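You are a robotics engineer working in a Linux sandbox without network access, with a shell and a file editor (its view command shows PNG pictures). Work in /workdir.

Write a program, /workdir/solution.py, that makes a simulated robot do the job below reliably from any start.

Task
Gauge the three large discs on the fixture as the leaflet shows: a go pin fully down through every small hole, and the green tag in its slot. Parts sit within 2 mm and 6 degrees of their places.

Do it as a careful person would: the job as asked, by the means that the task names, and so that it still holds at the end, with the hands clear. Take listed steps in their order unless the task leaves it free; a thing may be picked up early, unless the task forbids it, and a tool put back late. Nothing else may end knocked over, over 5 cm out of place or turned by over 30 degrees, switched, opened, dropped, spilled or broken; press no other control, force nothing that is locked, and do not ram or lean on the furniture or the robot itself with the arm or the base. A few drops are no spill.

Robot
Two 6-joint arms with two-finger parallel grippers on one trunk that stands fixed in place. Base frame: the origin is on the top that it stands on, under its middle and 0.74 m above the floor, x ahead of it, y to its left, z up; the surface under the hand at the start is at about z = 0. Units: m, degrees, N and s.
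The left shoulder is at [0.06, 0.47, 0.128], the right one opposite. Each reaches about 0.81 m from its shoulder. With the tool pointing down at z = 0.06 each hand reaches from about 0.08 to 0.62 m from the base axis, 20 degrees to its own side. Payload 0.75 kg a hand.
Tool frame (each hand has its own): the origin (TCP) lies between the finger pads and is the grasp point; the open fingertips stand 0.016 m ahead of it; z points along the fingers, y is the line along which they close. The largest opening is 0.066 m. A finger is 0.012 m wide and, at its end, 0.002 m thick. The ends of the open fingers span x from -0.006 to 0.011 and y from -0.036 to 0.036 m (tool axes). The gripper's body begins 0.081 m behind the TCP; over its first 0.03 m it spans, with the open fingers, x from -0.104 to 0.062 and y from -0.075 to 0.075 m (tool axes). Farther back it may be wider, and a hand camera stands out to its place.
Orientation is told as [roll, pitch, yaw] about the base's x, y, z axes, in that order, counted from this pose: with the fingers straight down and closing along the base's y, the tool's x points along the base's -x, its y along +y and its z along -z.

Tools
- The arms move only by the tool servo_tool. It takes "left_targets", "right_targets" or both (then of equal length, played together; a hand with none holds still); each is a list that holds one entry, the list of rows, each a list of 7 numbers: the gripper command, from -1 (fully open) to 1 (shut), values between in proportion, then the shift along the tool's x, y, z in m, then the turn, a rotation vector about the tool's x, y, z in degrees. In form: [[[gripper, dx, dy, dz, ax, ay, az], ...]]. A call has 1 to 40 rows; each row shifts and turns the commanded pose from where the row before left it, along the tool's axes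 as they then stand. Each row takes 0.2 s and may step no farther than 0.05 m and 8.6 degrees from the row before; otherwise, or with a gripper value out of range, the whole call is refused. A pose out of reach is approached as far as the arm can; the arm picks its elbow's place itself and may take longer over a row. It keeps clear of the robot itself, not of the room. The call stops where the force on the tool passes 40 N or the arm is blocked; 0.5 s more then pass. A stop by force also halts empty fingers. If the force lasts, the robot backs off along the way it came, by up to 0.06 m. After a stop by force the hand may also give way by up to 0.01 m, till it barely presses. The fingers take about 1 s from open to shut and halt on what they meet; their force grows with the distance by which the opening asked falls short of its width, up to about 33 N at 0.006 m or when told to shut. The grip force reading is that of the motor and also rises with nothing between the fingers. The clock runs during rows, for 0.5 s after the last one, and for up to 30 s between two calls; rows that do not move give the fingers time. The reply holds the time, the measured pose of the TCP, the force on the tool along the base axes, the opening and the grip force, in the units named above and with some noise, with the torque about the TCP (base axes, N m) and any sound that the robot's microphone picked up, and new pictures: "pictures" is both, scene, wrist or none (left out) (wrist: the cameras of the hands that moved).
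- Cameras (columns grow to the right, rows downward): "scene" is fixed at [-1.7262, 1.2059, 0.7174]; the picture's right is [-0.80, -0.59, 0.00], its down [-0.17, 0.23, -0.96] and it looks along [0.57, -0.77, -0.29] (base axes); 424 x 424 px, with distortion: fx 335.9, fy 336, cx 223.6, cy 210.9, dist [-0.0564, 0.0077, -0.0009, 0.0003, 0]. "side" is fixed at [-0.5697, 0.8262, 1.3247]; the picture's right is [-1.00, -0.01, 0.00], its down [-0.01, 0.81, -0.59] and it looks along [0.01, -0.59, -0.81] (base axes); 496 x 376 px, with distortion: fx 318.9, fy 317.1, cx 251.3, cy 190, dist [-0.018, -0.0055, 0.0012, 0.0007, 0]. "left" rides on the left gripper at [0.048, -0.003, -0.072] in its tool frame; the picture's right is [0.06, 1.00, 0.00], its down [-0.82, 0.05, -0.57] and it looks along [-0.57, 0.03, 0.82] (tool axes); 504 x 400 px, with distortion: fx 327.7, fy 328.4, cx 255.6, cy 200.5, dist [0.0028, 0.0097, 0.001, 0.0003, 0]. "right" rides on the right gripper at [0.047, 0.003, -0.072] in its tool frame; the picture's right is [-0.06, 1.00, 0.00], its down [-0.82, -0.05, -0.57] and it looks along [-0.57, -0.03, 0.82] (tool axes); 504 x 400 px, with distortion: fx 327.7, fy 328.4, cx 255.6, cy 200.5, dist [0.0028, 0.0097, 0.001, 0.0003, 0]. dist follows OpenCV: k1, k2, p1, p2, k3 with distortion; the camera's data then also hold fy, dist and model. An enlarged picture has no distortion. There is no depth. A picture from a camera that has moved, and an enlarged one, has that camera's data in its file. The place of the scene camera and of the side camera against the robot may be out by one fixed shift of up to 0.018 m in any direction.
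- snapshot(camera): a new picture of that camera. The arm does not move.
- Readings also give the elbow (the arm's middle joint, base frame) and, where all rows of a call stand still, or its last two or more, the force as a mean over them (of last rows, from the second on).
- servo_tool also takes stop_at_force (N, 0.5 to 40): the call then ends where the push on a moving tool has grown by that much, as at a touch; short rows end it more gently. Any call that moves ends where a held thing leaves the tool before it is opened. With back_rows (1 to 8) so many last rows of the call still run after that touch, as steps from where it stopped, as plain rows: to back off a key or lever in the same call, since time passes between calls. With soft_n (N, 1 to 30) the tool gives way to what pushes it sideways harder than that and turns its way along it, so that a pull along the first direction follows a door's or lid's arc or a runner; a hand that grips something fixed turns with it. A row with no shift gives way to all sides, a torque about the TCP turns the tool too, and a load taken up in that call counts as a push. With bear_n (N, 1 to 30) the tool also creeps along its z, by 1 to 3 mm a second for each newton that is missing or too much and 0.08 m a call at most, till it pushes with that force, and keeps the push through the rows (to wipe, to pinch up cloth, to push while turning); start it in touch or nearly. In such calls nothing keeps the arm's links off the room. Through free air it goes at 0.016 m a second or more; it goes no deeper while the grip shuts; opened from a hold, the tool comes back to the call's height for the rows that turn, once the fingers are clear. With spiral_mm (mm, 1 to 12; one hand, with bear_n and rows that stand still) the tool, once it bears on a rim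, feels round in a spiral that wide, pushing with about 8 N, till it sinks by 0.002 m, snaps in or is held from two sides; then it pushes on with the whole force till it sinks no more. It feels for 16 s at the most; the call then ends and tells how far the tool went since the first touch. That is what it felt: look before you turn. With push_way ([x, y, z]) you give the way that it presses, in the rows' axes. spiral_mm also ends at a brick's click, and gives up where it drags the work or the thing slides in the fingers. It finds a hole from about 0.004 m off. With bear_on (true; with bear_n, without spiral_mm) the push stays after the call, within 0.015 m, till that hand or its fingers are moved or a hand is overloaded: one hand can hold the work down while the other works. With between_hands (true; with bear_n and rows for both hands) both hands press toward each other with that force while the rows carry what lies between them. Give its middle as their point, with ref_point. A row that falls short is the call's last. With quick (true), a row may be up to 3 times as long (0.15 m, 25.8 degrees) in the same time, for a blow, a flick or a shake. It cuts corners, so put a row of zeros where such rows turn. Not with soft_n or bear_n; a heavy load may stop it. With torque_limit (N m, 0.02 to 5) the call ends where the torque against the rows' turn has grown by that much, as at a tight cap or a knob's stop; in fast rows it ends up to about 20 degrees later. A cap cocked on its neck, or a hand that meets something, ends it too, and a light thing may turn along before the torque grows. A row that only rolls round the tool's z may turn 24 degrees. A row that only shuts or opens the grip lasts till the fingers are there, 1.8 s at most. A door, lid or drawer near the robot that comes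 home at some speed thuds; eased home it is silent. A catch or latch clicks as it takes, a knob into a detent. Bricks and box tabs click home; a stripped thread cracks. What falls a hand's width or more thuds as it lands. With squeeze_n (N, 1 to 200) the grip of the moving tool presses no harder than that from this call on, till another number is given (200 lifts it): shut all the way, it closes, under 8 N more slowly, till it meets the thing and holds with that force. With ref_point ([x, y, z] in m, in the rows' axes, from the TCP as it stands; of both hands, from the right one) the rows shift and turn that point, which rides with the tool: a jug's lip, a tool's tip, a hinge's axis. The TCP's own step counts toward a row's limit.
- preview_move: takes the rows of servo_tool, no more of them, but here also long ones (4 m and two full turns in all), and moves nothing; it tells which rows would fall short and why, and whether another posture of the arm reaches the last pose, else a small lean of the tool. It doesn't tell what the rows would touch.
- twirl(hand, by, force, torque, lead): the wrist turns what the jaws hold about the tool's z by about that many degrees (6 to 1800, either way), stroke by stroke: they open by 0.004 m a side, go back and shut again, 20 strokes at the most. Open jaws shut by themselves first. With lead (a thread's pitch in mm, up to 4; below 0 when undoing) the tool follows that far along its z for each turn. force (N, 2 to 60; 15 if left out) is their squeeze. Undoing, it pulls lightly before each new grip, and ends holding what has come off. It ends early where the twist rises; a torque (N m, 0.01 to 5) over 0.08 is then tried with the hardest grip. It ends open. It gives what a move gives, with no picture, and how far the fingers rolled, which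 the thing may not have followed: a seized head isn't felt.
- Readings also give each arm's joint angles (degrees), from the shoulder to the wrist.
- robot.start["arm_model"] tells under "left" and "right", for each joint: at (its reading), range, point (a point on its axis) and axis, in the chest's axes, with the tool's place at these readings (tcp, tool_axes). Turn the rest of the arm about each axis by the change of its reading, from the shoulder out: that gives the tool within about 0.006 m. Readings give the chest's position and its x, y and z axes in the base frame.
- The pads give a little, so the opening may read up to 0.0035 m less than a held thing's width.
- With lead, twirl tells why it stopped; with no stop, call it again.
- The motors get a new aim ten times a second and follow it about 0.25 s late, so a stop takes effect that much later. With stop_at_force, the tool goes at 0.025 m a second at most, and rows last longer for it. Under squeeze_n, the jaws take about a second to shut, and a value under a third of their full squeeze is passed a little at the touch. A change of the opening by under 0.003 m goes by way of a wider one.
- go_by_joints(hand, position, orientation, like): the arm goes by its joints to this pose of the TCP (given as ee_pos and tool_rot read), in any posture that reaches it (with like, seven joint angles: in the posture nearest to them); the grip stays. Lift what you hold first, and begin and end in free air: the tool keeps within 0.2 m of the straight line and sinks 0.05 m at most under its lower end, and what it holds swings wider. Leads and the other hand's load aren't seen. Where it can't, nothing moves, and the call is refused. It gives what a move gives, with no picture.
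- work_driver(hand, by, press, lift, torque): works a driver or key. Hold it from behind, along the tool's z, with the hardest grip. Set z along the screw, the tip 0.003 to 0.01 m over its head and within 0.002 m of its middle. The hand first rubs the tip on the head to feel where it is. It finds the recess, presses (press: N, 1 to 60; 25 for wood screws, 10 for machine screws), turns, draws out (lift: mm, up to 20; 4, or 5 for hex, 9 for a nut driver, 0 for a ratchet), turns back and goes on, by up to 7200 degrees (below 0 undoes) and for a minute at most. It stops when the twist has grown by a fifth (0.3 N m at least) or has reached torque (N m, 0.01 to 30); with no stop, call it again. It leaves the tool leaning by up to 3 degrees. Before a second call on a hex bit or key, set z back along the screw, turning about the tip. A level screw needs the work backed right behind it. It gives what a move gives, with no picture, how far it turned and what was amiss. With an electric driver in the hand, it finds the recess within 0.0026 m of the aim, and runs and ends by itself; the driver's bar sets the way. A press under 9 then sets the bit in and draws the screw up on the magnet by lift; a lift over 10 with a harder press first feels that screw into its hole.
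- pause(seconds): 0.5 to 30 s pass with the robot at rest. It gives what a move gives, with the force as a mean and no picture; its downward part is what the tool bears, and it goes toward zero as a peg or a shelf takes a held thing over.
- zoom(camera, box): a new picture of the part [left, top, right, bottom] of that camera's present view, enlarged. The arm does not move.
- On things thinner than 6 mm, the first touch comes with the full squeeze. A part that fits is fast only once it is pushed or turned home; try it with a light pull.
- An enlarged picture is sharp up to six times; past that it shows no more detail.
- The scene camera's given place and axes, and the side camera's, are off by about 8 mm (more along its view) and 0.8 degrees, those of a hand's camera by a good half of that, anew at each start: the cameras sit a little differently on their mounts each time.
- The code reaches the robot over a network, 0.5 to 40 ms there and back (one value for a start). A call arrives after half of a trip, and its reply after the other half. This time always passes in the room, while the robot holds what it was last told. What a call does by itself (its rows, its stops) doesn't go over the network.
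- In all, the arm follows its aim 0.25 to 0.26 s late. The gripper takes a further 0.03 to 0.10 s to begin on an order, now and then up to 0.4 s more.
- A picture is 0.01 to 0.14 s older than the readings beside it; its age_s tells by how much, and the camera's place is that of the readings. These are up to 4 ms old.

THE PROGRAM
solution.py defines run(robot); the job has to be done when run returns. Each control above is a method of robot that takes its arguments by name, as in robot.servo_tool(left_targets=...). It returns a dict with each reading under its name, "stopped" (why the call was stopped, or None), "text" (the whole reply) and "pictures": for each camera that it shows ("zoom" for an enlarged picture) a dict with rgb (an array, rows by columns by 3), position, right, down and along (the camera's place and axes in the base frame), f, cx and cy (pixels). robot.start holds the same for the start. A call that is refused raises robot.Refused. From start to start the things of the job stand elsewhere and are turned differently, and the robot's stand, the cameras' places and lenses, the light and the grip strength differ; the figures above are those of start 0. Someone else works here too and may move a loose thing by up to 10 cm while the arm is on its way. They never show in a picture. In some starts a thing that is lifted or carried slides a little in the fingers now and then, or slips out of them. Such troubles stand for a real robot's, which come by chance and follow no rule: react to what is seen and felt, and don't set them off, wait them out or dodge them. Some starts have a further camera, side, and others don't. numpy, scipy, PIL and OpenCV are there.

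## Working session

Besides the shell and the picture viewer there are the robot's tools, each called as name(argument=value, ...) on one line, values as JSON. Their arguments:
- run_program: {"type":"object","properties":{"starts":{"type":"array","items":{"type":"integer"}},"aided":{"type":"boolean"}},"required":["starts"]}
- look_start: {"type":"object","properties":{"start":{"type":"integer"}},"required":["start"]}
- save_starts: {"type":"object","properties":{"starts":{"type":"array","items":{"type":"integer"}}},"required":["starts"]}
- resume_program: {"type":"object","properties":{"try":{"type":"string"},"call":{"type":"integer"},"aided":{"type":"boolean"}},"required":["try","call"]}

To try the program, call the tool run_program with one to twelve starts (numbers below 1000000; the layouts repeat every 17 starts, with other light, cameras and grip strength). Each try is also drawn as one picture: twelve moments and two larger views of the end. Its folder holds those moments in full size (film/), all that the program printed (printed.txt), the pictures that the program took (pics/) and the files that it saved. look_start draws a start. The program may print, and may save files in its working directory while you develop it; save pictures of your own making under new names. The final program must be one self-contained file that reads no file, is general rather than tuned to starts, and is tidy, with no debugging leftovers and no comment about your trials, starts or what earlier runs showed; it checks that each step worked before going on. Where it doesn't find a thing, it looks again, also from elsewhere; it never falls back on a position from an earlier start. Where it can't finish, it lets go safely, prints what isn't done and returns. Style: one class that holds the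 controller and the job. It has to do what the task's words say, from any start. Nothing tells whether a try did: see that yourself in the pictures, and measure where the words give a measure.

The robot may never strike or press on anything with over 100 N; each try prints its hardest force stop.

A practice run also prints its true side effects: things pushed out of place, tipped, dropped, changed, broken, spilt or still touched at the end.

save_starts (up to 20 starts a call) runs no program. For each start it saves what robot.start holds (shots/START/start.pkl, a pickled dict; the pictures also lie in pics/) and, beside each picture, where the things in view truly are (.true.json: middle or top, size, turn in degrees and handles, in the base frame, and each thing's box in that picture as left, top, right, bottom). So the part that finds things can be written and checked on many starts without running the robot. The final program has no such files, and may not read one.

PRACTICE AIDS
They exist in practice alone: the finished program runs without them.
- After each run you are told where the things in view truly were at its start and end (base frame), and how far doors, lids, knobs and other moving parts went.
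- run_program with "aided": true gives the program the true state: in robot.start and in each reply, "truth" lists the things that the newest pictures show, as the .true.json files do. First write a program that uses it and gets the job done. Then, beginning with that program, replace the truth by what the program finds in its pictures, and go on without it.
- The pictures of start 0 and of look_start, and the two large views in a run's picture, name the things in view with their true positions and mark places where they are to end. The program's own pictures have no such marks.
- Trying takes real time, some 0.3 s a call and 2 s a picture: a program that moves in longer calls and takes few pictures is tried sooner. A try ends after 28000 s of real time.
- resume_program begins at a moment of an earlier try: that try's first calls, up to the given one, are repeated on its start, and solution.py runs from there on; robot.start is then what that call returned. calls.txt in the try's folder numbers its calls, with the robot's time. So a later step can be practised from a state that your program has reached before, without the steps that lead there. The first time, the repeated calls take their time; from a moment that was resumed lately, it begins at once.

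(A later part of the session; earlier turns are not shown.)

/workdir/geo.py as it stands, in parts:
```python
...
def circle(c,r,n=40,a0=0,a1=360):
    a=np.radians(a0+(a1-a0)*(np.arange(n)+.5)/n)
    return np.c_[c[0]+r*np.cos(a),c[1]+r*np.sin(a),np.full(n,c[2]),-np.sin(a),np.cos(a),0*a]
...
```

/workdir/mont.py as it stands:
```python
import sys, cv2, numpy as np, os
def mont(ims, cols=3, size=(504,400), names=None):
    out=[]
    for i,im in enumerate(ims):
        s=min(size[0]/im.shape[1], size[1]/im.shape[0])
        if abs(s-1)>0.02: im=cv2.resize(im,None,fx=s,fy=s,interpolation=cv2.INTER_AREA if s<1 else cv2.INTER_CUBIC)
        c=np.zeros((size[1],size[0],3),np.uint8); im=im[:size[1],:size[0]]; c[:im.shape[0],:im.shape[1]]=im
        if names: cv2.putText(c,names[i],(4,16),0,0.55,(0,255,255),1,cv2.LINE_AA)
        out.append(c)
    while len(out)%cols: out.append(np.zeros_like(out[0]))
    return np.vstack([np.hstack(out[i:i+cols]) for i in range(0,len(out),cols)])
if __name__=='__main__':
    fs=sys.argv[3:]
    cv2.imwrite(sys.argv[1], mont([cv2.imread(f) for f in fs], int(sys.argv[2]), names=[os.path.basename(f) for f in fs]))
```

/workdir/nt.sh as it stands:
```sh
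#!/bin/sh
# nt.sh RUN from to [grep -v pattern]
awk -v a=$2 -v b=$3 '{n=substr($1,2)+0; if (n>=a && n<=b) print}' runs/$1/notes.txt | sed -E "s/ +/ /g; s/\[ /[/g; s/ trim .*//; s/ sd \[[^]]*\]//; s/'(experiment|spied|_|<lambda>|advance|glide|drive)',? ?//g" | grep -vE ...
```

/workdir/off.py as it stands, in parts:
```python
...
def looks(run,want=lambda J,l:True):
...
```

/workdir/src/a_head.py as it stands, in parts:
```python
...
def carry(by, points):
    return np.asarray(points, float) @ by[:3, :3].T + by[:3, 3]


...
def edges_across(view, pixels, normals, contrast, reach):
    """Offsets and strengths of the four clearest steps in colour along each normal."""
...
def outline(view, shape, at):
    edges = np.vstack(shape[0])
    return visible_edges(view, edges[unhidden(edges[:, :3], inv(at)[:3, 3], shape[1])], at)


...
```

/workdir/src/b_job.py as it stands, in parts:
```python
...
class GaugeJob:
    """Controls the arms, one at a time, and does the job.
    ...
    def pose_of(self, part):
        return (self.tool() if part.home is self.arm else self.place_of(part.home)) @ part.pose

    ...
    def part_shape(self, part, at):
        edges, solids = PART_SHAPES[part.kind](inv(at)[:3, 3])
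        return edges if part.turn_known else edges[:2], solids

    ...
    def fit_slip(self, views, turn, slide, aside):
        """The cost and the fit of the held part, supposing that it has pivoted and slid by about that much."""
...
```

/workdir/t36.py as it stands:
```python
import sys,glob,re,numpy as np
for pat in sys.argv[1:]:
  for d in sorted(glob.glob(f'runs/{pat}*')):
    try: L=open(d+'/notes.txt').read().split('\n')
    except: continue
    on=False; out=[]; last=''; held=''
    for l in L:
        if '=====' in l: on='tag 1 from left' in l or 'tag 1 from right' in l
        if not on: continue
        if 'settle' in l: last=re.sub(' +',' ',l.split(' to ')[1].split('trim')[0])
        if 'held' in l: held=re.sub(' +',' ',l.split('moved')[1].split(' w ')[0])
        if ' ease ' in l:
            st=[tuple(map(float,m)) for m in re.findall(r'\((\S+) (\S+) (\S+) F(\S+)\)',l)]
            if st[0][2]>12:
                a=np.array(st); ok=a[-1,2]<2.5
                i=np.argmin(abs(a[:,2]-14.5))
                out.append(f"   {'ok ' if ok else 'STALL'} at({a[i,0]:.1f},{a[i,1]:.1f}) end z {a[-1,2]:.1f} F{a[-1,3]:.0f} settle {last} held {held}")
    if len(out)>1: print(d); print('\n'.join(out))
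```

```bash
cd /workdir && for s in 314 315 303 237; do echo == $s; grep -E "PROBE|PLAN left tag" runs/033_start$s/notes.txt | sed -E 's/ +/ /g; s/\[ /[/g'; done; python t36.py 033_start314 | tail -14
```

```text
== 314
[468 p111] PLAN left tag cost 0.32 lean 20.0 heading -72.24 q [10. 2. 125. 25. 46. -79.] strain 0.0 gap 17.43
[497 p120] PROBE 0 0 IN pre [-0.9 0.5 1.8 0.2 -0.1 0. ] end [-0.7 0.1 -6.9 0.3 -0.2 -0.1] [0.0, 0.0, 2.6]
[512 p126] PROBE 0 1 IN pre [0.3 0.1 0.3 -0.1 -0.4 -0.3] end [-0.8 -0.1 -5.5 -0.1 -0.4 -0.4] [0.4, -1.8, 4.4]
[528 p132] PROBE 0 -1 STALL pre [0.5 -1.3 0.7 0.2 -0.3 -0.3] end [1.1 -2.6 -0.1 -0.2 -0.6 -0.3] [4.6, -7.6, 9.7]
[542 p138] PROBE 0 2 STALL pre [0.7 0.2 0.3 -0.5 -0.4 -0.1] end [0.7 0.2 0.3 -0.5 -0.4 -0.1] [3.3, -6.6, 12.0]
[556 p144] PROBE 0 0.5 IN pre [-0.7 1.6 1.2 0.2 0.1 -0.2] end [0.2 -0.1 -5.4 0.2 0. -0.2] [0.6, 0.1, 3.0]
[574 p150] PROBE 0.6 0.7 IN pre [-0.3 1.1 0.2 0.3 -0.1 -0.2] end [0.1 -0.1 -7.5 0.1 -0.2 -0.3] [1.0, -3.5, 3.9]
[588 p156] PROBE -0.6 0.7 IN pre [-1. 1.1 3.5 0.2 -0.2 -0. ] end [-0.5 0.1 -5.2 0.1 -0.6 -0.3] [2.0, -3.4, 4.3]
[600 p162] PROBE 0 -0.5 STALL pre [-0.4 -0.7 2. 0.3 -0. -0.3] end [0.2 -1. -0.8 -0.1 -0. -0.3] [3.0, -2.0, 9.7]
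[615 p168] PROBE 0 1.5 STALL pre [-0.5 1.9 0.4 0.2 -0. -0.3] end [0.6 0.2 -1.2 -0.3 -0.2 -0.1] [2.6, -1.5, 9.9]
[631 p174] PROBE 0 0 STALL pre [-0.5 0.8 1.4 0. 0. -0.3] end [0.6 -1.4 -0.9 -0.5 -0.2 -0.1] [1.9, 0.1, 11.4]
[795 p217] PLAN left tag cost 2.43 lean 40.0 heading 73.73 q [62. 28. 103. 77. 33. 74.] strain 0.02 gap 9.13
== 315
[460 p111] PLAN left tag cost 0.47 lean 25.0 heading -103.13 q [22. -1. 130. 32. 51. -102.] strain 0.0 gap 17.21
[489 p120] PROBE 0 0 IN pre [-0. 1. 1.5 0.5 0.1 -0. ] end [-0.2 -0.2 -6.1 0.5 0.1 -0. ] [1.1, -3.5, 3.3]
[508 p126] PROBE 0 1 IN pre [-0.4 1.3 1.3 -0.1 0.1 -0.2] end [-0.1 0.4 -7. -0.4 -0.2 -0.2] [2.1, -5.4, 4.0]
[525 p132] PROBE 0 -1 IN pre [-0.3 -0.2 1.1 0.3 -0. -0.2] end [0. -0.9 -7.1 0.3 -0.1 -0.2] [1.0, -3.1, 4.2]
[541 p138] PROBE 0 2 IN pre [-0.3 1. 0.3 0.1 -0.1 -0.2] end [-0.3 0.1 -5.7 -0.1 -0.1 -0.2] [2.2, -4.6, 4.4]
[557 p144] PROBE 0 0.5 STALL pre [-0.4 -0.9 0.3 -0.3 -0.2 -0.4] end [-0.4 -0.9 0.3 -0.3 -0.2 -0.4] [2.1, -4.1, 9.4]
[573 p150] PROBE 0.6 0.7 STALL pre [0.5 0.5 0.4 0.1 -0. -0.1] end [1.1 -1.2 -0.1 -0.4 -0.2 -0.2] [4.6, -6.3, 10.8]
[588 p156] PROBE -0.6 0.7 IN pre [-0.6 1.2 0.8 0.1 -0.3 -0.3] end [-0.4 -0. -5.2 -0.2 -0.5 -0.3] [1.8, -3.8, 4.2]
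[605 p162] PROBE 0 -0.5 IN pre [0.3 0.2 2.2 0.2 -0.2 -0.1] end [0.5 -0.7 -5.6 0.1 -0.4 -0.1] [1.2, -1.3, 3.8]
[624 p168] PROBE 0 1.5 IN pre [-0.5 1.9 0.5 0.2 -0.2 -0.2] end [-0.4 0.3 -6.5 -0.1 -0.2 -0.3] [1.9, -4.3, 4.2]
[643 p174] PROBE 0 0 IN pre [-0.1 1.3 1. 0.1 -0.1 0. ] end [0.5 -0.8 -6.9 0.1 -0.2 0.1] [1.9, -3.0, 4.1]
== 303
[488 p115] PLAN left tag cost 0.35 lean 15.0 heading -97.72 q [22. -14. 142. 19. 50. -87.] strain 0.02 gap 17.72
[518 p124] PROBE 0 0 IN pre [0. 0.5 1.6 -0.3 -0.4 -0.4] end [-0. 0.2 -6.8 -0.3 -0.4 -0.5] [0.8, -1.6, 4.9]
[538 p130] PROBE 0 1 STALL pre [-0.3 2.8 1.4 0.3 0.2 0.1] end [0.5 0.7 0. -0.1 0. 0.1] [-0.5, 2.5, 11.1]
[558 p136] PROBE 0 -1 IN pre [-0.1 0. 2.5 0.3 0. -0.1] end [-0.5 -0.6 -7.3 0.4 -0. -0.4] [0.9, -0.7, 3.9]
[573 p142] PROBE 0 2 STALL pre [0.1 2.5 0.9 0.4 -0. -0.2] end [0.3 1.2 -0.1 0. -0.2 -0.3] [0.6, -1.8, 9.9]
[592 p148] PROBE 0 0.5 STALL pre [0.7 0.1 0.2 0. -0.2 0.1] end [0.8 -1. -0.2 -0.3 -0.2 0.1] [0.7, -2.5, 9.1]
[612 p154] PROBE 0.6 0.7 STALL pre [0.8 1. 0.2 0.2 0. 0. ] end [0.8 -0.3 -0.3 -0.1 -0.1 0.1] [2.3, -5.7, 10.3]
[628 p160] PROBE -0.6 0.7 IN pre [-0.8 0.5 0.3 -0.2 -0. -0.1] end [-0.5 0.3 -5.5 -0.2 -0.1 -0.1] [0.9, -0.9, 3.5]
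[645 p166] PROBE 0 -0.5 STALL pre [0.4 -0.4 0.3 0.1 -0.2 0.1] end [0.7 -1.1 0.1 -0.1 -0.3 0.1] [2.2, -3.2, 11.2]
[663 p172] PROBE 0 1.5 STALL pre [-0.7 2.2 2.9 0.2 -0.1 -0. ] end [-0.3 0.7 -0. -0.1 -0.3 -0.2] [1.0, -3.8, 9.1]
[679 p178] PROBE 0 0 IN pre [0. 1.3 1.8 0.5 -0.3 -0.1] end [0.2 -0. -6.6 0.6 -0.3 -0.1] [0.4, -1.3, 4.6]
== 237
[627 p146] PLAN left tag cost 0.41 lean 15.0 heading -68.05 q [82. -31. 154. -5. 42. 17.] strain 0.14 gap 17.72
[659 p155] PROBE 0 0 STALL pre [0.4 -0.6 3.2 -0.2 0. -0.1] end [0.4 -0.6 3.2 -0.2 0. -0.1] [1.7, -7.5, 10.2]
[677 p161] PROBE 0 1 STALL pre [-1.6 -0.4 0.3 -0.3 -0. 0.2] end [-1.6 -0.4 0.3 -0.3 -0. 0.2] [0.3, -6.7, 9.6]
[694 p167] PROBE 0 -1 IN pre [-0.3 1.1 2.5 0.5 -0. 0. ] end [-0.5 -1.6 -5.6 0.3 -0.1 -0. ] [0.0, -1.9, 4.0]
[715 p173] PROBE 0 2 STALL pre [0.1 -1.1 0.5 -0.8 -0.2 -0. ] end [0.1 -1.1 0.5 -0.8 -0.2 -0. ] [0.4, -2.6, 10.3]
[737 p179] PROBE 0 0.5 STALL pre [0.5 -0.7 0.4 -0.4 -0.1 -0. ] end [0.4 -1.4 0.1 -0.6 -0.2 -0. ] [1.3, -8.0, 9.1]
[761 p185] PROBE 0.6 0.7 IN pre [-0.6 1.4 1.1 0.1 -0.2 -0.1] end [-0.5 -0.9 -7. -0.4 -0.3 -0.1] [0.1, -2.9, 4.1]
[781 p191] PROBE -0.6 0.7 IN pre [-1.4 1.9 0.2 0.5 0.2 -0. ] end [-0.8 -1.1 -7. 0.2 0. -0.1] [0.6, -1.4, 4.1]
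[804 p197] PROBE 0 -0.5 IN pre [-1. -1.7 0.3 -0.4 -0.1 -0.4] end [-0.4 -0.9 -7.6 -0.2 -0.2 -0.4] [0.2, -8.0, 3.8]
[826 p203] PROBE 0 1.5 IN pre [-1.3 2.4 0.2 0.1 -0.2 -0.1] end [-1. -0.2 -5.3 -0.7 -0.4 -0. ] [0.2, -5.8, 5.3]
[845 p209] PROBE 0 0 STALL pre [0.2 0.8 1.5 0.1 0.1 0.1] end [0.2 -1.3 0.1 -0.5 -0.1 0.1] [0.0, -1.4, 10.1]
   STALL at(0.3,0.5) end z 13.2 F10 settle [ 0.1 0.5 -0. ] [ 0.5 -0.1 -0.1]  held  [-0. 0. -0.1 -0. -0.1 -0. ] foot [ 2.8 0. 42.2]
   STALL at(-0.6,-0.9) end z 19.4 F9 settle [-0.7 -0.8 1. ] [0. 0.2 0.2]  held  [ 0. 0. -0. -0. -0.2 -0. ] foot [ 2.8 0. 42.3]
   STALL at(-0.6,0.9) end z 13.4 F12 settle [-0.6 0.3 -0.4] [ 0.2 -0.1 -0.1]  held  [ 0. 0. -0.1 -0. -0.2 -0. ] foot [ 2.8 0. 42.3]
   STALL at(-0.5,1.2) end z 13.5 F10 settle [ 0.4 -0.3 1.1] [-0.2 -0. -0. ]  held  [-0. 0. -0. -0. -0.2 0. ] foot [ 2.7 0. 42.3]
   STALL at(-0.4,0.7) end z 13.3 F10 settle [-0.4 0.2 -0.8] [ 0.1 0.1 -0.4]  held  [ 0. 0. -0. -0. -0.3 -0. ] foot [ 2.7 0. 42.3]
   STALL at(0.1,0.0) end z 19.8 F12 settle [0.1 0.1 1.3] [-0.2 0. 0.1]  held  [-0. 0. -0.1 -0. -0.2 -0. ] foot [ 2.7 0. 42.2]
   STALL at(-0.5,0.5) end z 12.8 F11 settle [-0.6 0.1 1. ] [-0.3 0.1 -0.3]  held  [ 0. 0. 0. -0. -0.3 -0. ] foot [ 2.7 0. 42.3]
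   STALL at(-0.3,1.5) end z 13.6 F10 settle [-0.2 0.9 -1.1] [ 0.3 -0. -0. ]  held  [ 0. 0. -0. -0. -0.4 -0. ] foot [ 2.7 0. 42.3]
   STALL at(0.3,-0.2) end z 19.6 F9 settle [ 0.3 -0.2 1. ] [-0.2 0.1 0.2]  held  [ 0. 0. -0.1 -0. -0.3 0. ] foot [ 2.7 0. 42.2]
   STALL at(0.0,0.6) end z 13.3 F9 settle [ 0.2 -0.7 -0.2] [0.1 0.2 0.2]  held  [ 0. 0. -0.1 -0. -0.3 0. ] foot [ 2.7 0. 42.2]
   STALL at(-2.6,-0.1) end z 5.7 F9 settle [-3.2 -0.5 -0.2] [ 0.1 -0.2 -0.7]  held  [ 0. 0. -0.1 -0. -0.3 0. ] foot [ 2.7 0. 42.2]
   STALL at(1.1,1.6) end z 16.5 F10 settle [ 0.4 -0.4 0.2] [-0. 0. -0.2]  held  [ 0.1 -0. 0.2 -0. -0.5 -0. ] foot [25.1 0. 39.2]
   STALL at(0.1,0.6) end z 3.2 F10 settle [0.3 0.2 0.6] [-0.1 -0.2 0.1]  held  [-0. 0. 0.1 -0. -1.7 0. ] foot [24.3 0. 39.6]
   STALL at(-0.0,0.6) end z 2.5 F9 settle [-0.5 0. -0.5] [-0. -0.2 -0. ]  held  [ 0.1 0. 0.1 -0. -1. -0. ] foot [24.9 0. 39.3]
```

```bash
cd /workdir && W=260 ./nt.sh 033_start314 615 700
```

```text
[615 p168] PROBE 0 1.5 STALL pre [-0.5 1.9 0.4 0.2 -0. -0.3] end [0.6 0.2 -1.2 -0.3 -0.2 -0.1] [2.6, -1.5, 9.9]
[617 p168] ease (-0.0 0.0 -7.2 F10) (0.1 -1.0 -1.1 F-6) (-0.4 -0.9 1.7 F-6)
[620 p170] held tag 1 null 64 4 0.11 best 64 4 0.11 moved [0. 0. 0. -0. -0.2 0. ] foot [2.7 0. 42.3] w 1.3
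[620 p170] see left fixture 496 0.86 innov [-0.4 -0.1 -0.2 0.1 0.3 -0.1] at [332.4 43.3 0.7]
[622 p170] settle True 1 from [-1.7 -0.2 1. ] to [-0.5 -0.5 -0.1] [-0.1 0.2 0.1]
[624 p172] held tag 55 null 61 7 0.08 best 61 7 0.08 moved [0. 0. -0.1 -0. -0.1 -0. ] foot [2.8 0. 42.2] w 1.3
[624 p172] see left fixture 257 0.96 innov [0.4 0.2 0.1 0. -0.2 0.2] at [332.4 43.3 0.7]
[624 p172] settle True 0 from [-0.3 -0.1 -0.4] to [-0.3 -0.1 -0.4] [-0.1 0.1 -0. ]
[629 p172] ease (-0.3 -0.1 10.1 F2) (-0.5 0.8 7.4 F4) (-0.2 0.6 5.4 F4) (0.4 -0.8 5.1 F7) (0.4 -1.1 5.1 F8) (0.6 -1.3 5.1 F11)
[631 p174] PROBE 0 0 STALL pre [-0.5 0.8 1.4 0. 0. -0.3] end [0.6 -1.4 -0.9 -0.5 -0.2 -0.1] [1.9, 0.1, 11.4]
[632 p174] ease (-0.0 -0.0 -6.9 F11) (-0.3 -0.7 1.5 F-4)
[635 p176] held tag 1 null 62 6 0.1 best 62 6 0.1 moved [0. 0. 0. -0. -0.2 0. ] foot [2.7 0. 42.3] w 1.3
[635 p176] see left fixture 506 0.88 innov [-0.2 -0.1 -0.1 0.1 0.1 -0.1] at [332.4 43.3 0.7]
[636 p176] settle True 0 from [0.1 0.4 -0. ] to [0.1 0.4 -0. ] [0.3 -0.1 -0. ]
[638 p178] held tag 1 null 63 5 0.1 best 63 5 0.1 moved [-0. 0. -0.1 -0. -0.1 -0. ] foot [2.8 0. 42.2] w 1.3
[638 p178] see left fixture 255 0.96 innov [0. 0. 0. 0.1 -0. 0.1] at [332.4 43.3 0.7]
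[638 p178] settle True 0 from [0.1 0.5 -0. ] to [0.1 0.5 -0. ] [0.5 -0.1 -0.1]
[644 p178] ease (0.1 0.5 18.5 F3) (0.0 0.2 15.7 F4) (0.3 0.5 13.6 F7) (0.5 0.0 13.6 F8) (0.5 -0.5 13.6 F8) (0.5 -0.8 13.5 F7) (0.4 -1.1 13.2 F10)
[645 p178] ease (-0.0 -0.0 -6.8 F10) (-0.3 -0.6 0.2 F-5)
[645 p178] ===== tag 1 from left t 755.9
[648 p180] held tag 1 null 62 6 0.11 best 62 6 0.11 moved [-0. 0. 0. -0. -0.3 0. ] foot [2.7 0. 42.3] w 1.3
[648 p180] see left fixture 499 0.86 innov [-0.1 -0.1 -0.3 -0. 0.2 -0.1] at [332.4 43.3 0.7]
[649 p180] settle True 0 from [-1. 0.8 1.3] to [-1. 0.8 1.3] [-0. -0.1 -0.2]
[651 p182] held tag 1 null 63 5 0.06 best 63 5 0.06 moved [0. 0. -0. -0. -0.2 -0. ] foot [2.8 0. 42.3] w 1.3
[651 p182] see left fixture 258 0.96 innov [0.1 0.2 0.1 0. -0. 0.2] at [332.4 43.3 0.7]
[659 p182] settle True 8 from [-0.7 1. 1.1] to [-0.7 -0.8 1. ] [0. 0.2 0.2]
[660 p182] ease (-0.7 -0.8 19.5 F7) (-0.6 -0.9 19.4 F9)
[661 p182] ease (-0.0 -0.0 -6.0 F9) (-0.6 -0.2 -0.7 F-6)
[661 p182] ===== tag 1 from left t 779.0
[664 p184] held tag 1 null 62 6 0.49 best 62 6 0.49 moved [0.2 0. -0.1 -0. -0.2 -0. ] foot [3. 0. 42.2] w 1.3
[664 p184] see left fixture 503 0.87 innov [-0.1 0. -0.4 0.1 0.5 -0.3] at [332.4 43.3 0.7]
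[669 p184] settle True 4 from [-2.9 -0.4 1.2] to [-0.4 0.5 -1.3] [0.1 0. -0. ]
[671 p186] held tag 55 null 58 10 0.08 best 58 10 0.08 moved [0. 0. -0.1 -0. -0.2 -0. ] foot [2.8 0. 42.3] w 1.3
[671 p186] see left fixture 260 0.97 innov [0.2 -0.2 0.3 0.1 -0.2 0.3] at [332.4 43.3 0.7]
[677 p186] settle True 6 from [-0.6 0.3 -1.6] to [-0.6 0.3 -0.4] [0.2 -0.1 -0.1]
[682 p186] ease (-0.6 0.3 18.1 F2) (-0.6 0.9 14.7 F3) (-0.5 0.7 13.6 F5) (0.0 -0.2 13.5 F8) (0.2 -0.5 13.6 F6) (0.5 -0.8 13.4 F12)
[683 p186] ease (0.0 -0.0 -6.6 F12) (-0.7 -0.2 0.1 F-7)
[683 p186] ===== tag 1 from left t 809.3
[686 p188] held tag 1 null 64 4 0.1 best 64 4 0.1 moved [-0. 0. 0. -0. -0.3 0. ] foot [2.7 0. 42.3] w 1.3
[686 p188] see left fixture 487 0.86 innov [-0.2 -0. -0.7 -0. 0.2 -0.2] at [332.4 43.3 0.7]
[688 p188] settle True 1 from [-2.7 -1. 1.5] to [0.2 -0.4 1.5] [-0.3 -0.1 0.2]
[690 p190] held tag 55 null 61 7 0.11 best 61 7 0.11 moved [-0. 0. -0. -0. -0.2 0. ] foot [2.7 0. 42.3] w 1.3
[690 p190] see left fixture 252 0.96 innov [0.2 0.2 0.4 0.1 -0.1 0.2] at [332.4 43.3 0.7]
[690 p190] settle True 0 from [0.4 -0.3 1.1] to [0.4 -0.3 1.1] [-0.2 -0. -0. ]
[696 p190] ease (0.3 -0.3 19.6 F3) (-0.5 1.2 14.9 F3) (-0.6 1.2 13.3 F5) (-0.2 0.2 13.4 F7) (-0.2 -0.1 13.3 F8) (0.1 -0.4 13.6 F9) (0.2 -0.8 13.5 F10)
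[697 p190] ease (-0.0 -0.0 -6.5 F10) (-0.5 -0.9 -0.7 F-4)
[697 p190] ===== tag 1 from left t 822.9
[700 p192] held tag 1 null 62 6 0.16 best 62 6 0.16 moved [-0.1 0. 0. -0. -0.3 0. ] foot [2.6 0. 42.3] w 1.3
[700 p192] see left fixture 489 0.85 innov [-0.2 0. -0.5 0. 0.3 -0.2] at [332.4 43.3 0.7]
```

```bash
cd /workdir && W=200 ./nt.sh 033_start314 468 620 "see left|settle|PROBE" | grep -vE "ease \(-?0.0 -?0.0 -" | head -70; python show.py 033_start314 3 1 115 117 118 120 144 162 168 172 174
```

```text
[468 p111] PLAN left tag cost 0.32 lean 20.0 heading -72.24 q [10. 2. 125. 25. 46. -79.] strain 0.0 gap 17.43
[478 p113] ease (-0.8 -1.3 36.5 F4) (-2.1 -1.2 28.4 F4) (-1.8 -1.3 20.6 F3) (-1.0 -1.2 12.6 F4) (-0.3 -0.8 4.3 F3) (-0.3 -0.5 -0.8 F4)
[479 p113] fingers 0 1.3 32.9
[482 p114] ===== tag 1 from left t 603.5
[485 p116] held tag 55 null 60 7 0.15 best 60 7 0.15 moved [0.1 0. 0.1 -0. 0.1 -0. ] foot [-0.2 0. 46.4] w 1.3
[488 p118] held tag 55 null 60 7 0.27 best 60 7 0.27 moved [0.1 0. 0.1 -0. 0.2 -0. ] foot [-0.1 0. 46.4] w 1.3
[495 p118] ease (-0.6 -0.1 9.1 F2) (-0.7 0.5 7.8 F4) (-0.4 0.0 6.2 F4) (-0.4 -0.1 2.1 F4) (-0.5 0.1 -0.9 F3)
[501 p122] held tag 55 null 58 9 0.21 best 58 9 0.21 moved [0.1 0. 0.1 -0. 0.1 -0. ] foot [-0.2 0. 46.4] w 1.3
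[505 p124] held tag 55 null 59 8 0.27 best 59 8 0.27 moved [0.2 0. 0.1 -0. 0.1 -0. ] foot [-0.2 0. 46.4] w 1.3
[510 p124] ease (0.5 0.3 10.2 F1) (-0.4 0.7 8.7 F4) (-0.4 0.2 6.0 F4) (0.4 -0.9 6.3 F8) (-0.8 -1.1 3.5 F3) (-0.7 -1.1 0.5 F4)
[516 p128] held tag 55 null 56 11 0.19 best 56 11 0.19 moved [0.1 0. 0.1 -0. 0.1 -0. ] foot [-0.2 0. 46.4] w 1.3
[520 p130] held tag 55 null 58 9 0.18 best 58 9 0.18 moved [0.1 0. 0.1 -0. 0.1 -0. ] foot [-0.2 0. 46.4] w 1.3
[526 p130] ease (0.2 0.3 10.8 F1) (-0.1 0.4 8.9 F2) (0.5 -0.3 6.7 F4) (0.9 -1.4 6.0 F7) (1.1 -1.6 5.9 F10)
[532 p134] held tag 55 null 57 10 0.24 best 57 10 0.24 moved [0.1 0. 0.1 -0. 0.1 -0. ] foot [-0.2 0. 46.4] w 1.3
[535 p136] held tag 55 null 60 7 0.22 best 60 7 0.22 moved [0.1 0. 0.1 -0. 0.1 -0. ] foot [-0.2 0. 46.4] w 1.3
[540 p136] ease (0.6 -0.1 12.1 F2) (0.2 0.7 9.2 F4) (-0.4 0.4 6.2 F4) (0.3 -1.0 6.5 F6) (0.7 -1.7 6.3 F12)
[546 p140] held tag 55 null 56 11 0.18 best 56 11 0.18 moved [0.1 0. 0.1 -0. 0.2 -0. ] foot [-0.2 0. 46.4] w 1.3
[549 p142] held tag 1 null 61 6 0.18 best 61 6 0.18 moved [0.1 0. 0.1 -0. 0.2 -0. ] foot [-0.1 0. 46.4] w 1.3
[554 p142] ease (0.0 -0.5 11.4 F3) (-0.7 1.1 7.2 F4) (-0.7 0.7 5.9 F5) (0.2 -0.3 6.2 F7) (0.2 -0.6 0.6 F3)
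[560 p146] held tag 55 null 58 9 0.21 best 58 9 0.21 moved [0.1 0. 0.1 -0. 0.2 -0. ] foot [-0.2 0. 46.4] w 1.3
[563 p148] held tag 1 null 61 6 0.35 best 61 6 0.35 moved [0.1 0. 0.1 -0. 0.2 -0. ] foot [-0.1 0. 46.4] w 1.3
[572 p148] ease (-0.4 -0.7 11.6 F2) (-0.8 -0.1 9.6 F3) (-0.9 0.5 6.2 F4) (-0.4 -0.3 5.8 F7) (-0.3 -0.4 5.8 F8) (-0.4 -0.7 2.0 F4) (-0.4 -0.7 -1.5 F4)
[578 p152] held tag 55 null 58 9 0.27 best 58 9 0.27 moved [0.1 0. 0.2 -0. 0.2 -0. ] foot [-0.1 0. 46.5] w 1.3
[581 p154] held tag 55 null 58 9 0.24 best 58 9 0.24 moved [0.1 0. 0.1 -0. 0.2 -0. ] foot [-0.1 0. 46.4] w 1.3
[586 p154] ease (0.4 0.3 11.8 F4) (-0.3 0.4 9.5 F3) (-0.1 0.2 6.1 F3) (-0.0 -0.9 4.1 F4) (0.1 -0.6 0.8 F4)
[592 p158] held tag SLID 55 null 53 14 0.23 best 60 8 0.36 moved [-1.9 0. -4. -0. 7.7 -0. ] foot [2.9 0. 42.3] w 1.3
[595 p160] held tag 55 null 61 7 0.09 best 61 7 0.09 moved [0. 0. 0.1 -0. -0.1 -0. ] foot [2.8 0. 42.4] w 1.3
[598 p160] ease (-0.3 0.1 11.2 F4) (-0.3 -0.3 8.0 F4) (-0.2 -0.4 5.7 F4) (0.3 -0.6 5.2 F10)
[604 p164] held tag 1 null 62 6 0.14 best 62 6 0.14 moved [0. 0. 0. -0. -0.2 0. ] foot [2.8 0. 42.3] w 1.3
[608 p166] held tag 1 null 64 4 0.07 best 64 4 0.07 moved [0.1 0. -0. -0. -0.2 -0. ] foot [2.8 0. 42.3] w 1.3
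[613 p166] ease (-0.5 0.1 10.8 F3) (-0.6 0.4 6.4 F2) (0.1 -0.0 5.0 F6) (0.4 -0.5 4.9 F8) (0.5 -1.0 5.0 F6) (0.6 -1.2 4.8 F10)
[620 p170] held tag 1 null 64 4 0.11 best 64 4 0.11 moved [0. 0. 0. -0. -0.2 0. ] foot [2.7 0. 42.3] w 1.3
```

View /workdir/my/a.png

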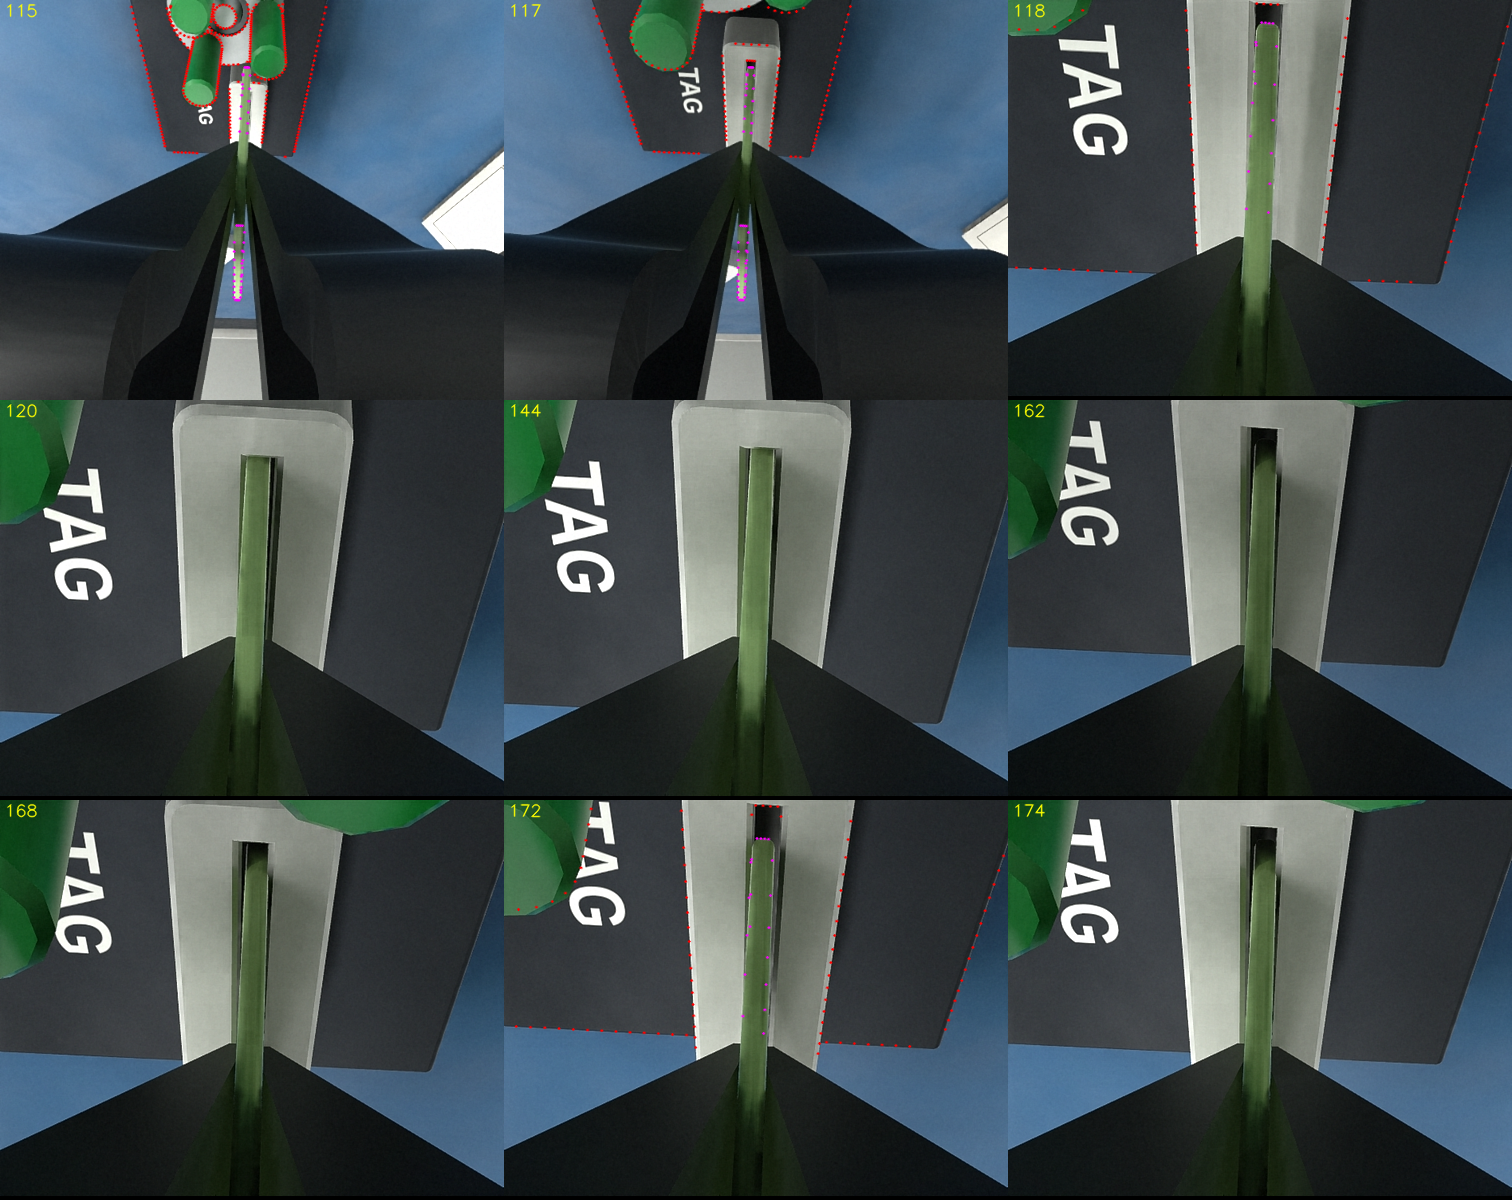

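```bash
cd /workdir && cat off.py; grep -h "SLID" runs/02[5-9]*/notes.txt runs/03*/notes.txt | sed -E 's/ +/ /g; s/\[ /[/g' | cut -c1-150 | sort -k4,4 | awk '{print}' | head -90; grep -l "held tag SLID" runs/*/notes.txt
```

```text
"""replay looks of a run offline"""
import glob,pickle,sys,time,copy,numpy as np,cv2
exec(open('src/a_head.py').read()); exec(open('src/b_job.py').read())
from show import files
np.set_printoptions(suppress=True,linewidth=200,precision=2)
def looks(run,want=lambda J,l:True):
    d='runs/'+run if not run.startswith('runs') else run; D=pickle.load(open(d+'/log.pkl','rb')); F=files(d)
    P={p['id']:p for r in D['log'] for p in r.get('pictures',{}).values()}
    B={h:white_balance(dict(rgb=cv2.imread([f for f in F[1:] if h in f][0])[...,::-1])) for h in HANDS if any(h in f for f in F[1:])}
    for l in D['looks']:
        J=GaugeJob.__new__(GaugeJob); J.__dict__.update(l['job']); J.reading=l['reading']
        for p in J.parts: p.style=STYLES['fallen tag' if p.style.width==50 else p.kind]; p.turn_known|=p.kind!='disc'
        J.__dict__.setdefault('bare',np.ones(BENCH_GRID.shape[:2],np.uint8))
        if not want(J,l): continue
        V=[]
        for i,f in zip(l['ids'],l['free']):
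            v=make_view(dict(P[i],rgb=cv2.imread(F[i])[...,::-1]),getattr(J.arm,'balance',B[J.arm.name])); v.free=cv2.imdecode(f,0); v.slopes=[s*v.free[...,None] for s in v.slopes]; v.id=i; V.append(v)
        yield J,V,l
def draw(v,shape,at,k=2,im=None,col=(255,0,255)):
    if im is None: im=cv2.resize(v.rgb[...,::-1].clip(0,255).astype(np.uint8),None,fx=k,fy=k,interpolation=cv2.INTER_CUBIC)
    e=np.vstack(shape[0]); e=e[unhidden(e[:,:3],inv(at)[:3,3],shape[1])]
    for u in visible_edges(v,e,at)[1]: cv2.circle(im,(int(round(((u[0]+.5)*k-.5)*16)),int(round(((u[1]+.5)*k-.5)*16))),14,col,-1,cv2.LINE_AA,4)
    return im
[147 p50] held disc SLID 55 null 102 174 20.92 best 263 16 48.21 moved [-4.3 0.1 0.5 -0.3 1.1 -0.9] foot [-0.8 0.1 9.2] w 42.7
[162 p51] held disc SLID 55 null 262 21 5.51 best 265 18 2.74 moved [-0.2 0.3 -0.4 0.6 3.3 1.3] foot [1.4 -0. 15.6] w 42.9
[166 p43] held disc SLID 155 null 40 242 6.85 best 272 5 1.14 moved [5.1 -0. 1.7 0. 1.9 0.8] foot [6. -0. 10.3] w 43.1
[185 p48] held disc SLID 155 null 59 218 6.17 best 250 15 0.84 moved [3.2 -0. 0.4 -0.2 0.5 -1.6] foot [5.5 -0. 9.1] w 42.9
[189 p48] held disc SLID 55 null 247 26 3.2 best 249 24 1.32 moved [0.3 0.1 -0.8 0. -0.9 -0.2] foot [3.3 0.1 8.3] w 42.8
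[192 p61] held disc SLID 55 null 252 30 32.96 best 256 26 10.21 moved [-0.4 -0.1 -0.4 -0.2 8.6 -0.3] foot [4. -0. 16.4] w 42.9
[198 p49] held disc SLID 155 null 252 18 37.87 best 254 17 0.62 moved [3.1 -0.1 0.1 -0.3 1.5 -1. ] foot [6.2 -0.1 9.7] w 42.9
[208 p57] held disc SLID 155 null 265 10 22.34 best 265 10 14.44 moved [2.2 0. 0.8 0.2 -1.6 -0.5] foot [3.9 0. 9.9] w 42.7
[212 p49] held disc SLID 155 null 26 237 4.22 best 244 17 1.29 moved [4.7 -0.1 0.9 -0.2 1.5 -2. ] foot [7. -0.1 10. ] w 42.8
[221 p64] held disc SLID 155 null 278 31 31.07 best 275 32 14.03 moved [0.1 1.4 2.8 0.4 -0.1 0. ] foot [5.4 0. 17.7] w 42.7
[227 p73] held disc SLID 55 null 44 241 7.06 best 277 11 12.22 moved [2.3 -0.2 2.4 -0.3 -0.4 -1. ] foot [5.2 0. 18.8] w 42.8
[283 p107] held disc SLID 55 null 260 27 17.0 best 258 29 6.05 moved [1.3 -0.1 1.7 -0.3 0.1 -0.9] foot [4.8 -0. 18.1] w 42.8
[283 p75] held disc SLID 55 null 100 177 43.24 best 261 22 0.81 moved [0.4 0.1 5.3 -0.2 0.2 -0.1] foot [3.6 0.1 15.9] w 42.9
[331 p82] held disc SLID 55 null 284 9 26.04 best 286 8 0.45 moved [0.5 -0. 2.8 -0.3 -0.4 0. ] foot [3.3 -0. 11.4] w 42.9
[34 p14] held disc SLID 55 null 252 29 2.46 best 256 25 1.38 moved [0.2 0.2 -0.7 0.5 -0.9 -0.2] foot [3.5 0.1 11.5] w 42.7
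[340 p85] held disc SLID 155 null 36 257 8.45 best 262 29 2.23 moved [3.8 0. 3.5 -0.5 0.8 -0.4] foot [6.4 0. 13.3] w 42.7
[349 p87] held disc SLID 155 null 70 228 6.99 best 275 29 10.57 moved [-3.1 0. 0.8 -0.3 19.9 0.4] foot [2.3 0. 12.1] w 42.9
[35 p15] held disc SLID 55 null 64 233 6.39 best 275 14 9.3 moved [1.8 -0. 3.6 -0.5 -0.5 -0.6] foot [6.6 0. 15.1] w 42.8
[354 p91] held disc SLID 55 null 269 22 79.49 best 269 21 4.1 moved [-0.6 -0. 5. -0.2 -0.4 0.2] foot [2.4 -0. 14.5] w 42.7
[361 p80] held disc SLID 155 null 100 179 22.27 best 269 24 0.1 moved [-4.1 0. 0.4 -0.5 0.4 -0.1] foot [-1.5 0.1 12.6] w 42.8
[390 p87] held disc SLID 55 null 273 21 14.41 best 274 20 2.55 moved [1. -0. 1.7 -0.4 -0.4 -0.4] foot [2.8 0. 12. ] w 42.8
[41 p16] held disc SLID 155 null 278 14 39.45 best 276 18 0.35 moved [-3.3 0.1 0.6 -0.3 -1.7 0. ] foot [-1.7 0.1 8.8] w 42.6
[49 p19] held disc SLID 55 null 268 15 85.82 best 272 12 4.67 moved [-2. 0.1 4.6 -0.2 -1.1 0.2] foot [-0.6 0.1 13.8] w 43.0
[75 p23] held disc SLID 55 null 260 16 8.43 best 263 13 0.67 moved [0.3 0. -1.5 0.1 0.1 0. ] foot [1.4 0.1 8.3] w 42.8
[82 p29] held disc SLID 55 null 33 237 5.1 best 215 64 79.82 moved [6.2 0.1 2.2 0.1 -0.9 -2.7] foot [9.8 0. 13.1] w 42.5
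[255 p65] held pin SLID 55 null 85 17 3.88 best 87 15 0.98 moved [0.3 -0. 1.6 0.1 -0.4 -0. ] foot [14.9 -0.1 41.6] w 10.6
[289 p66] held pin SLID 55 null 86 18 3.11 best 88 16 1.42 moved [0.2 -0. 1.3 0.1 -0.2 -0. ] foot [16.9 -0.1 40.3] w 10.6
[312 p73] held pin SLID 55 null 88 15 0.91 best 89 9 2.74 moved [-0.1 0. -0.1 -0.3 0.1 0.1] foot [15.5 0.2 39.6] w 10.4
[317 p80] held pin SLID 55 null 55 51 2.86 best 113 7 1.78 moved [1.9 0.1 3.4 -0.3 1.4 0.2] foot [20.6 0.3 41.5] w 10.5
[318 p82] held pin SLID 155 null 97 23 9.02 best 102 13 14.97 moved [0.3 -0. -0.1 -0.2 -0.4 0.1] foot [21.1 0.1 38. ] w 10.4
[431 p100] held pin SLID 55 null 101 4 8.86 best 102 4 0.64 moved [0.6 -0. 1.9 0. 0.2 0. ] foot [14.1 -0. 44.2] w 10.5
[431 p108] held pin SLID 55 null 94 14 15.49 best 100 1 1.97 moved [-0.1 -0. 0.1 0.1 -0.2 -0. ] foot [14.9 -0.1 40.9] w 10.6
[453 p112] held pin SLID 155 null 79 27 0.65 best 82 22 2.64 moved [0.1 0. 0.2 0.2 -0.1 -0.1] foot [14. -0.1 39.8] w 10.3
[497 p112] held pin SLID 55 null 32 69 4.62 best 97 12 1.04 moved [2.9 0. 5.4 -0.1 2.3 0.1] foot [19.6 0.3 37.8] w 10.6
[475 p116] held tag SLID 55 null 54 12 1.85 best 49 1 2.4 moved [-0.4 -0. 1. 0. 12.5 -0. ] foot [17. -0. 44.8] w 1.2
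[483 p118] held tag SLID 55 null 31 19 0.56 best 56 10 0.99 moved [-0. 0. -0.5 -0. -12.2 0. ] foot [8.9 0. 46.6] w 1.2
[531 p122] held tag SLID 55 null 40 26 1.62 best 59 7 2.65 moved [1.8 0. 1.5 -0. 3.2 0. ] foot [10.7 0. 47.1] w 1.3
[545 p118] held tag SLID 55 null 53 3 8.85 best 52 3 2.07 moved [0.3 0. 1.5 -0. 2.6 -0. ] foot [1. 0. 48.] w 1.4
[592 p158] held tag SLID 55 null 53 14 0.23 best 60 8 0.36 moved [-1.9 0. -4. -0. 7.7 -0. ] foot [2.9 0. 42.3] w 1.3
[597 p144] held tag SLID 55 null 51 14 6.93 best 55 11 2.0 moved [-0.6 0. 0.6 -0. 6.1 0. ] foot [8.6 0. 44.4] w 1.2
[605 p146] held tag SLID 55 null 46 15 2.79 best 60 6 2.12 moved [1. 0. 0.9 -0. -1.9 0. ] foot [8.3 0. 45.4] w 1.2
[681 p163] held tag SLID 55 null 53 9 5.38 best 56 3 0.67 moved [0.9 0. 2.4 -0. 0.1 0. ] foot [-3.7 0. 46.8] w 1.1
[808 p199] held tag SLID 55 null 48 11 0.44 best 55 7 1.91 moved [-0.9 0. -1.3 -0. 2.4 0. ] foot [-3. 0. 45.8] w 1.1
runs/011_start23/notes.txt
runs/013_start13/notes.txt
runs/014_start12/notes.txt
runs/015_start12/notes.txt
runs/016_start13/notes.txt
runs/021_start209/notes.txt
runs/029_start223/notes.txt
runs/030_start212/notes.txt
runs/031_start302/notes.txt
runs/031_start306/notes.txt
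runs/033_start237/notes.txt
runs/033_start314/notes.txt
```

```bash
cd /workdir && cat > t37.py <<'E'
exec(open('off.py').read())
import re
out=[]
for d in sorted(glob.glob('runs/029*')+glob.glob('runs/030*')+glob.glob('runs/031*')+glob.glob('runs/033*')):
    g=None; n=0
    for J,V,l in looks(d,lambda J,l:J.arm.held is not None and J.arm.held.kind=='tag' and len(l['ids'])==2 and J.arm.held.style.width<5):
        if g is None: g=J.arm.gripped
        if J.pose_of(J.arm.held)[2,3]<36.5: continue
        n+=1
        if n>(2 if '033' not in d else 16): continue
        J.arm.gripped=g
        for v in V: v.soft=None; v.slopes=None; v.rgb=v.rgb.astype(np.float16)
        out.append((d[5:],V[0].id,J,V))
pickle.dump([(a,b,J.__dict__,V) for a,b,J,V in out],open('my/taglooks.pkl','wb')); print(len(out))
E
OMP_NUM_THREADS=1 python t37.py; cat > t38.py <<'E'
exec(open('off.py').read())
from mont import mont
L=pickle.load(open('my/taglooks.pkl','rb'))
ims=[];names=[]
for d,i,jd,V in L:
    J=GaugeJob.__new__(GaugeJob); J.__dict__.update(jd)
    for v in V: v.rgb=v.rgb.astype(np.float32)
    J.arm.held.stalls=[]
    c,f=J.fit_slip(V,0,0,0)
    if f.misses>=11 or f.surprise>3:
        print(d,i,f.count,f.misses,round(f.surprise,1))
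        if len(ims)<16 and d not in [n.split()[0] for n in names]:
          for v,k in zip(V,(3,2)):
            im=cv2.resize(v.rgb[...,::-1].clip(0,255).astype(np.uint8),None,fx=k,fy=k,interpolation=cv2.INTER_CUBIC)
            e,p,n=outline(v,J.part_shape(J.arm.held,f.pose),f.pose)
            o,s=edges_across(v,p,n,e[:,6],2*np.sqrt(v.focal[0]/330)); b=np.hypot(.35,e[:,7]*v.focal[0]/carry(f.pose,e[:,:3])[:,2])
            ok=((abs(o)<2*b[:,None])&(s>0)).any(1)
            for u,g in zip(p,ok): cv2.circle(im,(int(round(((u[0]+.5)*k-.5)*16)),int(round(((u[1]+.5)*k-.5)*16))),16 if g else 30,(255,0,255) if g else (0,0,255),-1,cv2.LINE_AA,4)
            x=int(p[:,0].mean()*k); y=max(int(p[:,1].min()*k)-40,0); ims.append(np.pad(im,((0,800),(0,0),(0,0)))[y:y+800,x-55:x+55]); names.append(f'{d} {i}')
cv2.imwrite('my/a.png',mont(ims,16,(110,800),[n[9:] for n in names]))
E
OMP_NUM_THREADS=1 python t38.py
```

```text
127
029_start210 114 53 11 0.4
029_start216 115 58 11 1.0
029_start216 119 64 6 3.3
029_start223 143 51 14 6.9
029_start227 132 48 11 0.7
029_start233 123 57 15 0.4
030_start212 117 53 3 8.8
030_start223 114 53 11 0.7
031_start301 115 53 11 0.5
031_start302 115 54 12 1.8
031_start306 121 40 26 1.6
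031_start307 129 52 12 0.9
031_start308 116 55 11 1.7
031_start310 114 52 13 0.7
033_start237 154 60 2 7.3
033_start237 156 55 7 7.2
033_start237 158 59 3 7.4
033_start237 162 52 10 5.4
033_start237 164 56 6 7.1
033_start237 168 38 21 1.7
033_start237 170 57 5 7.2
033_start237 174 52 10 7.0
033_start237 176 57 5 7.4
033_start237 180 45 17 7.2
033_start237 186 56 6 6.7
033_start237 192 51 11 7.0
033_start237 194 57 5 7.3
033_start237 198 55 7 6.8
033_start314 127 56 11 0.2
033_start314 139 56 11 0.2
033_start314 157 53 14 0.2
```

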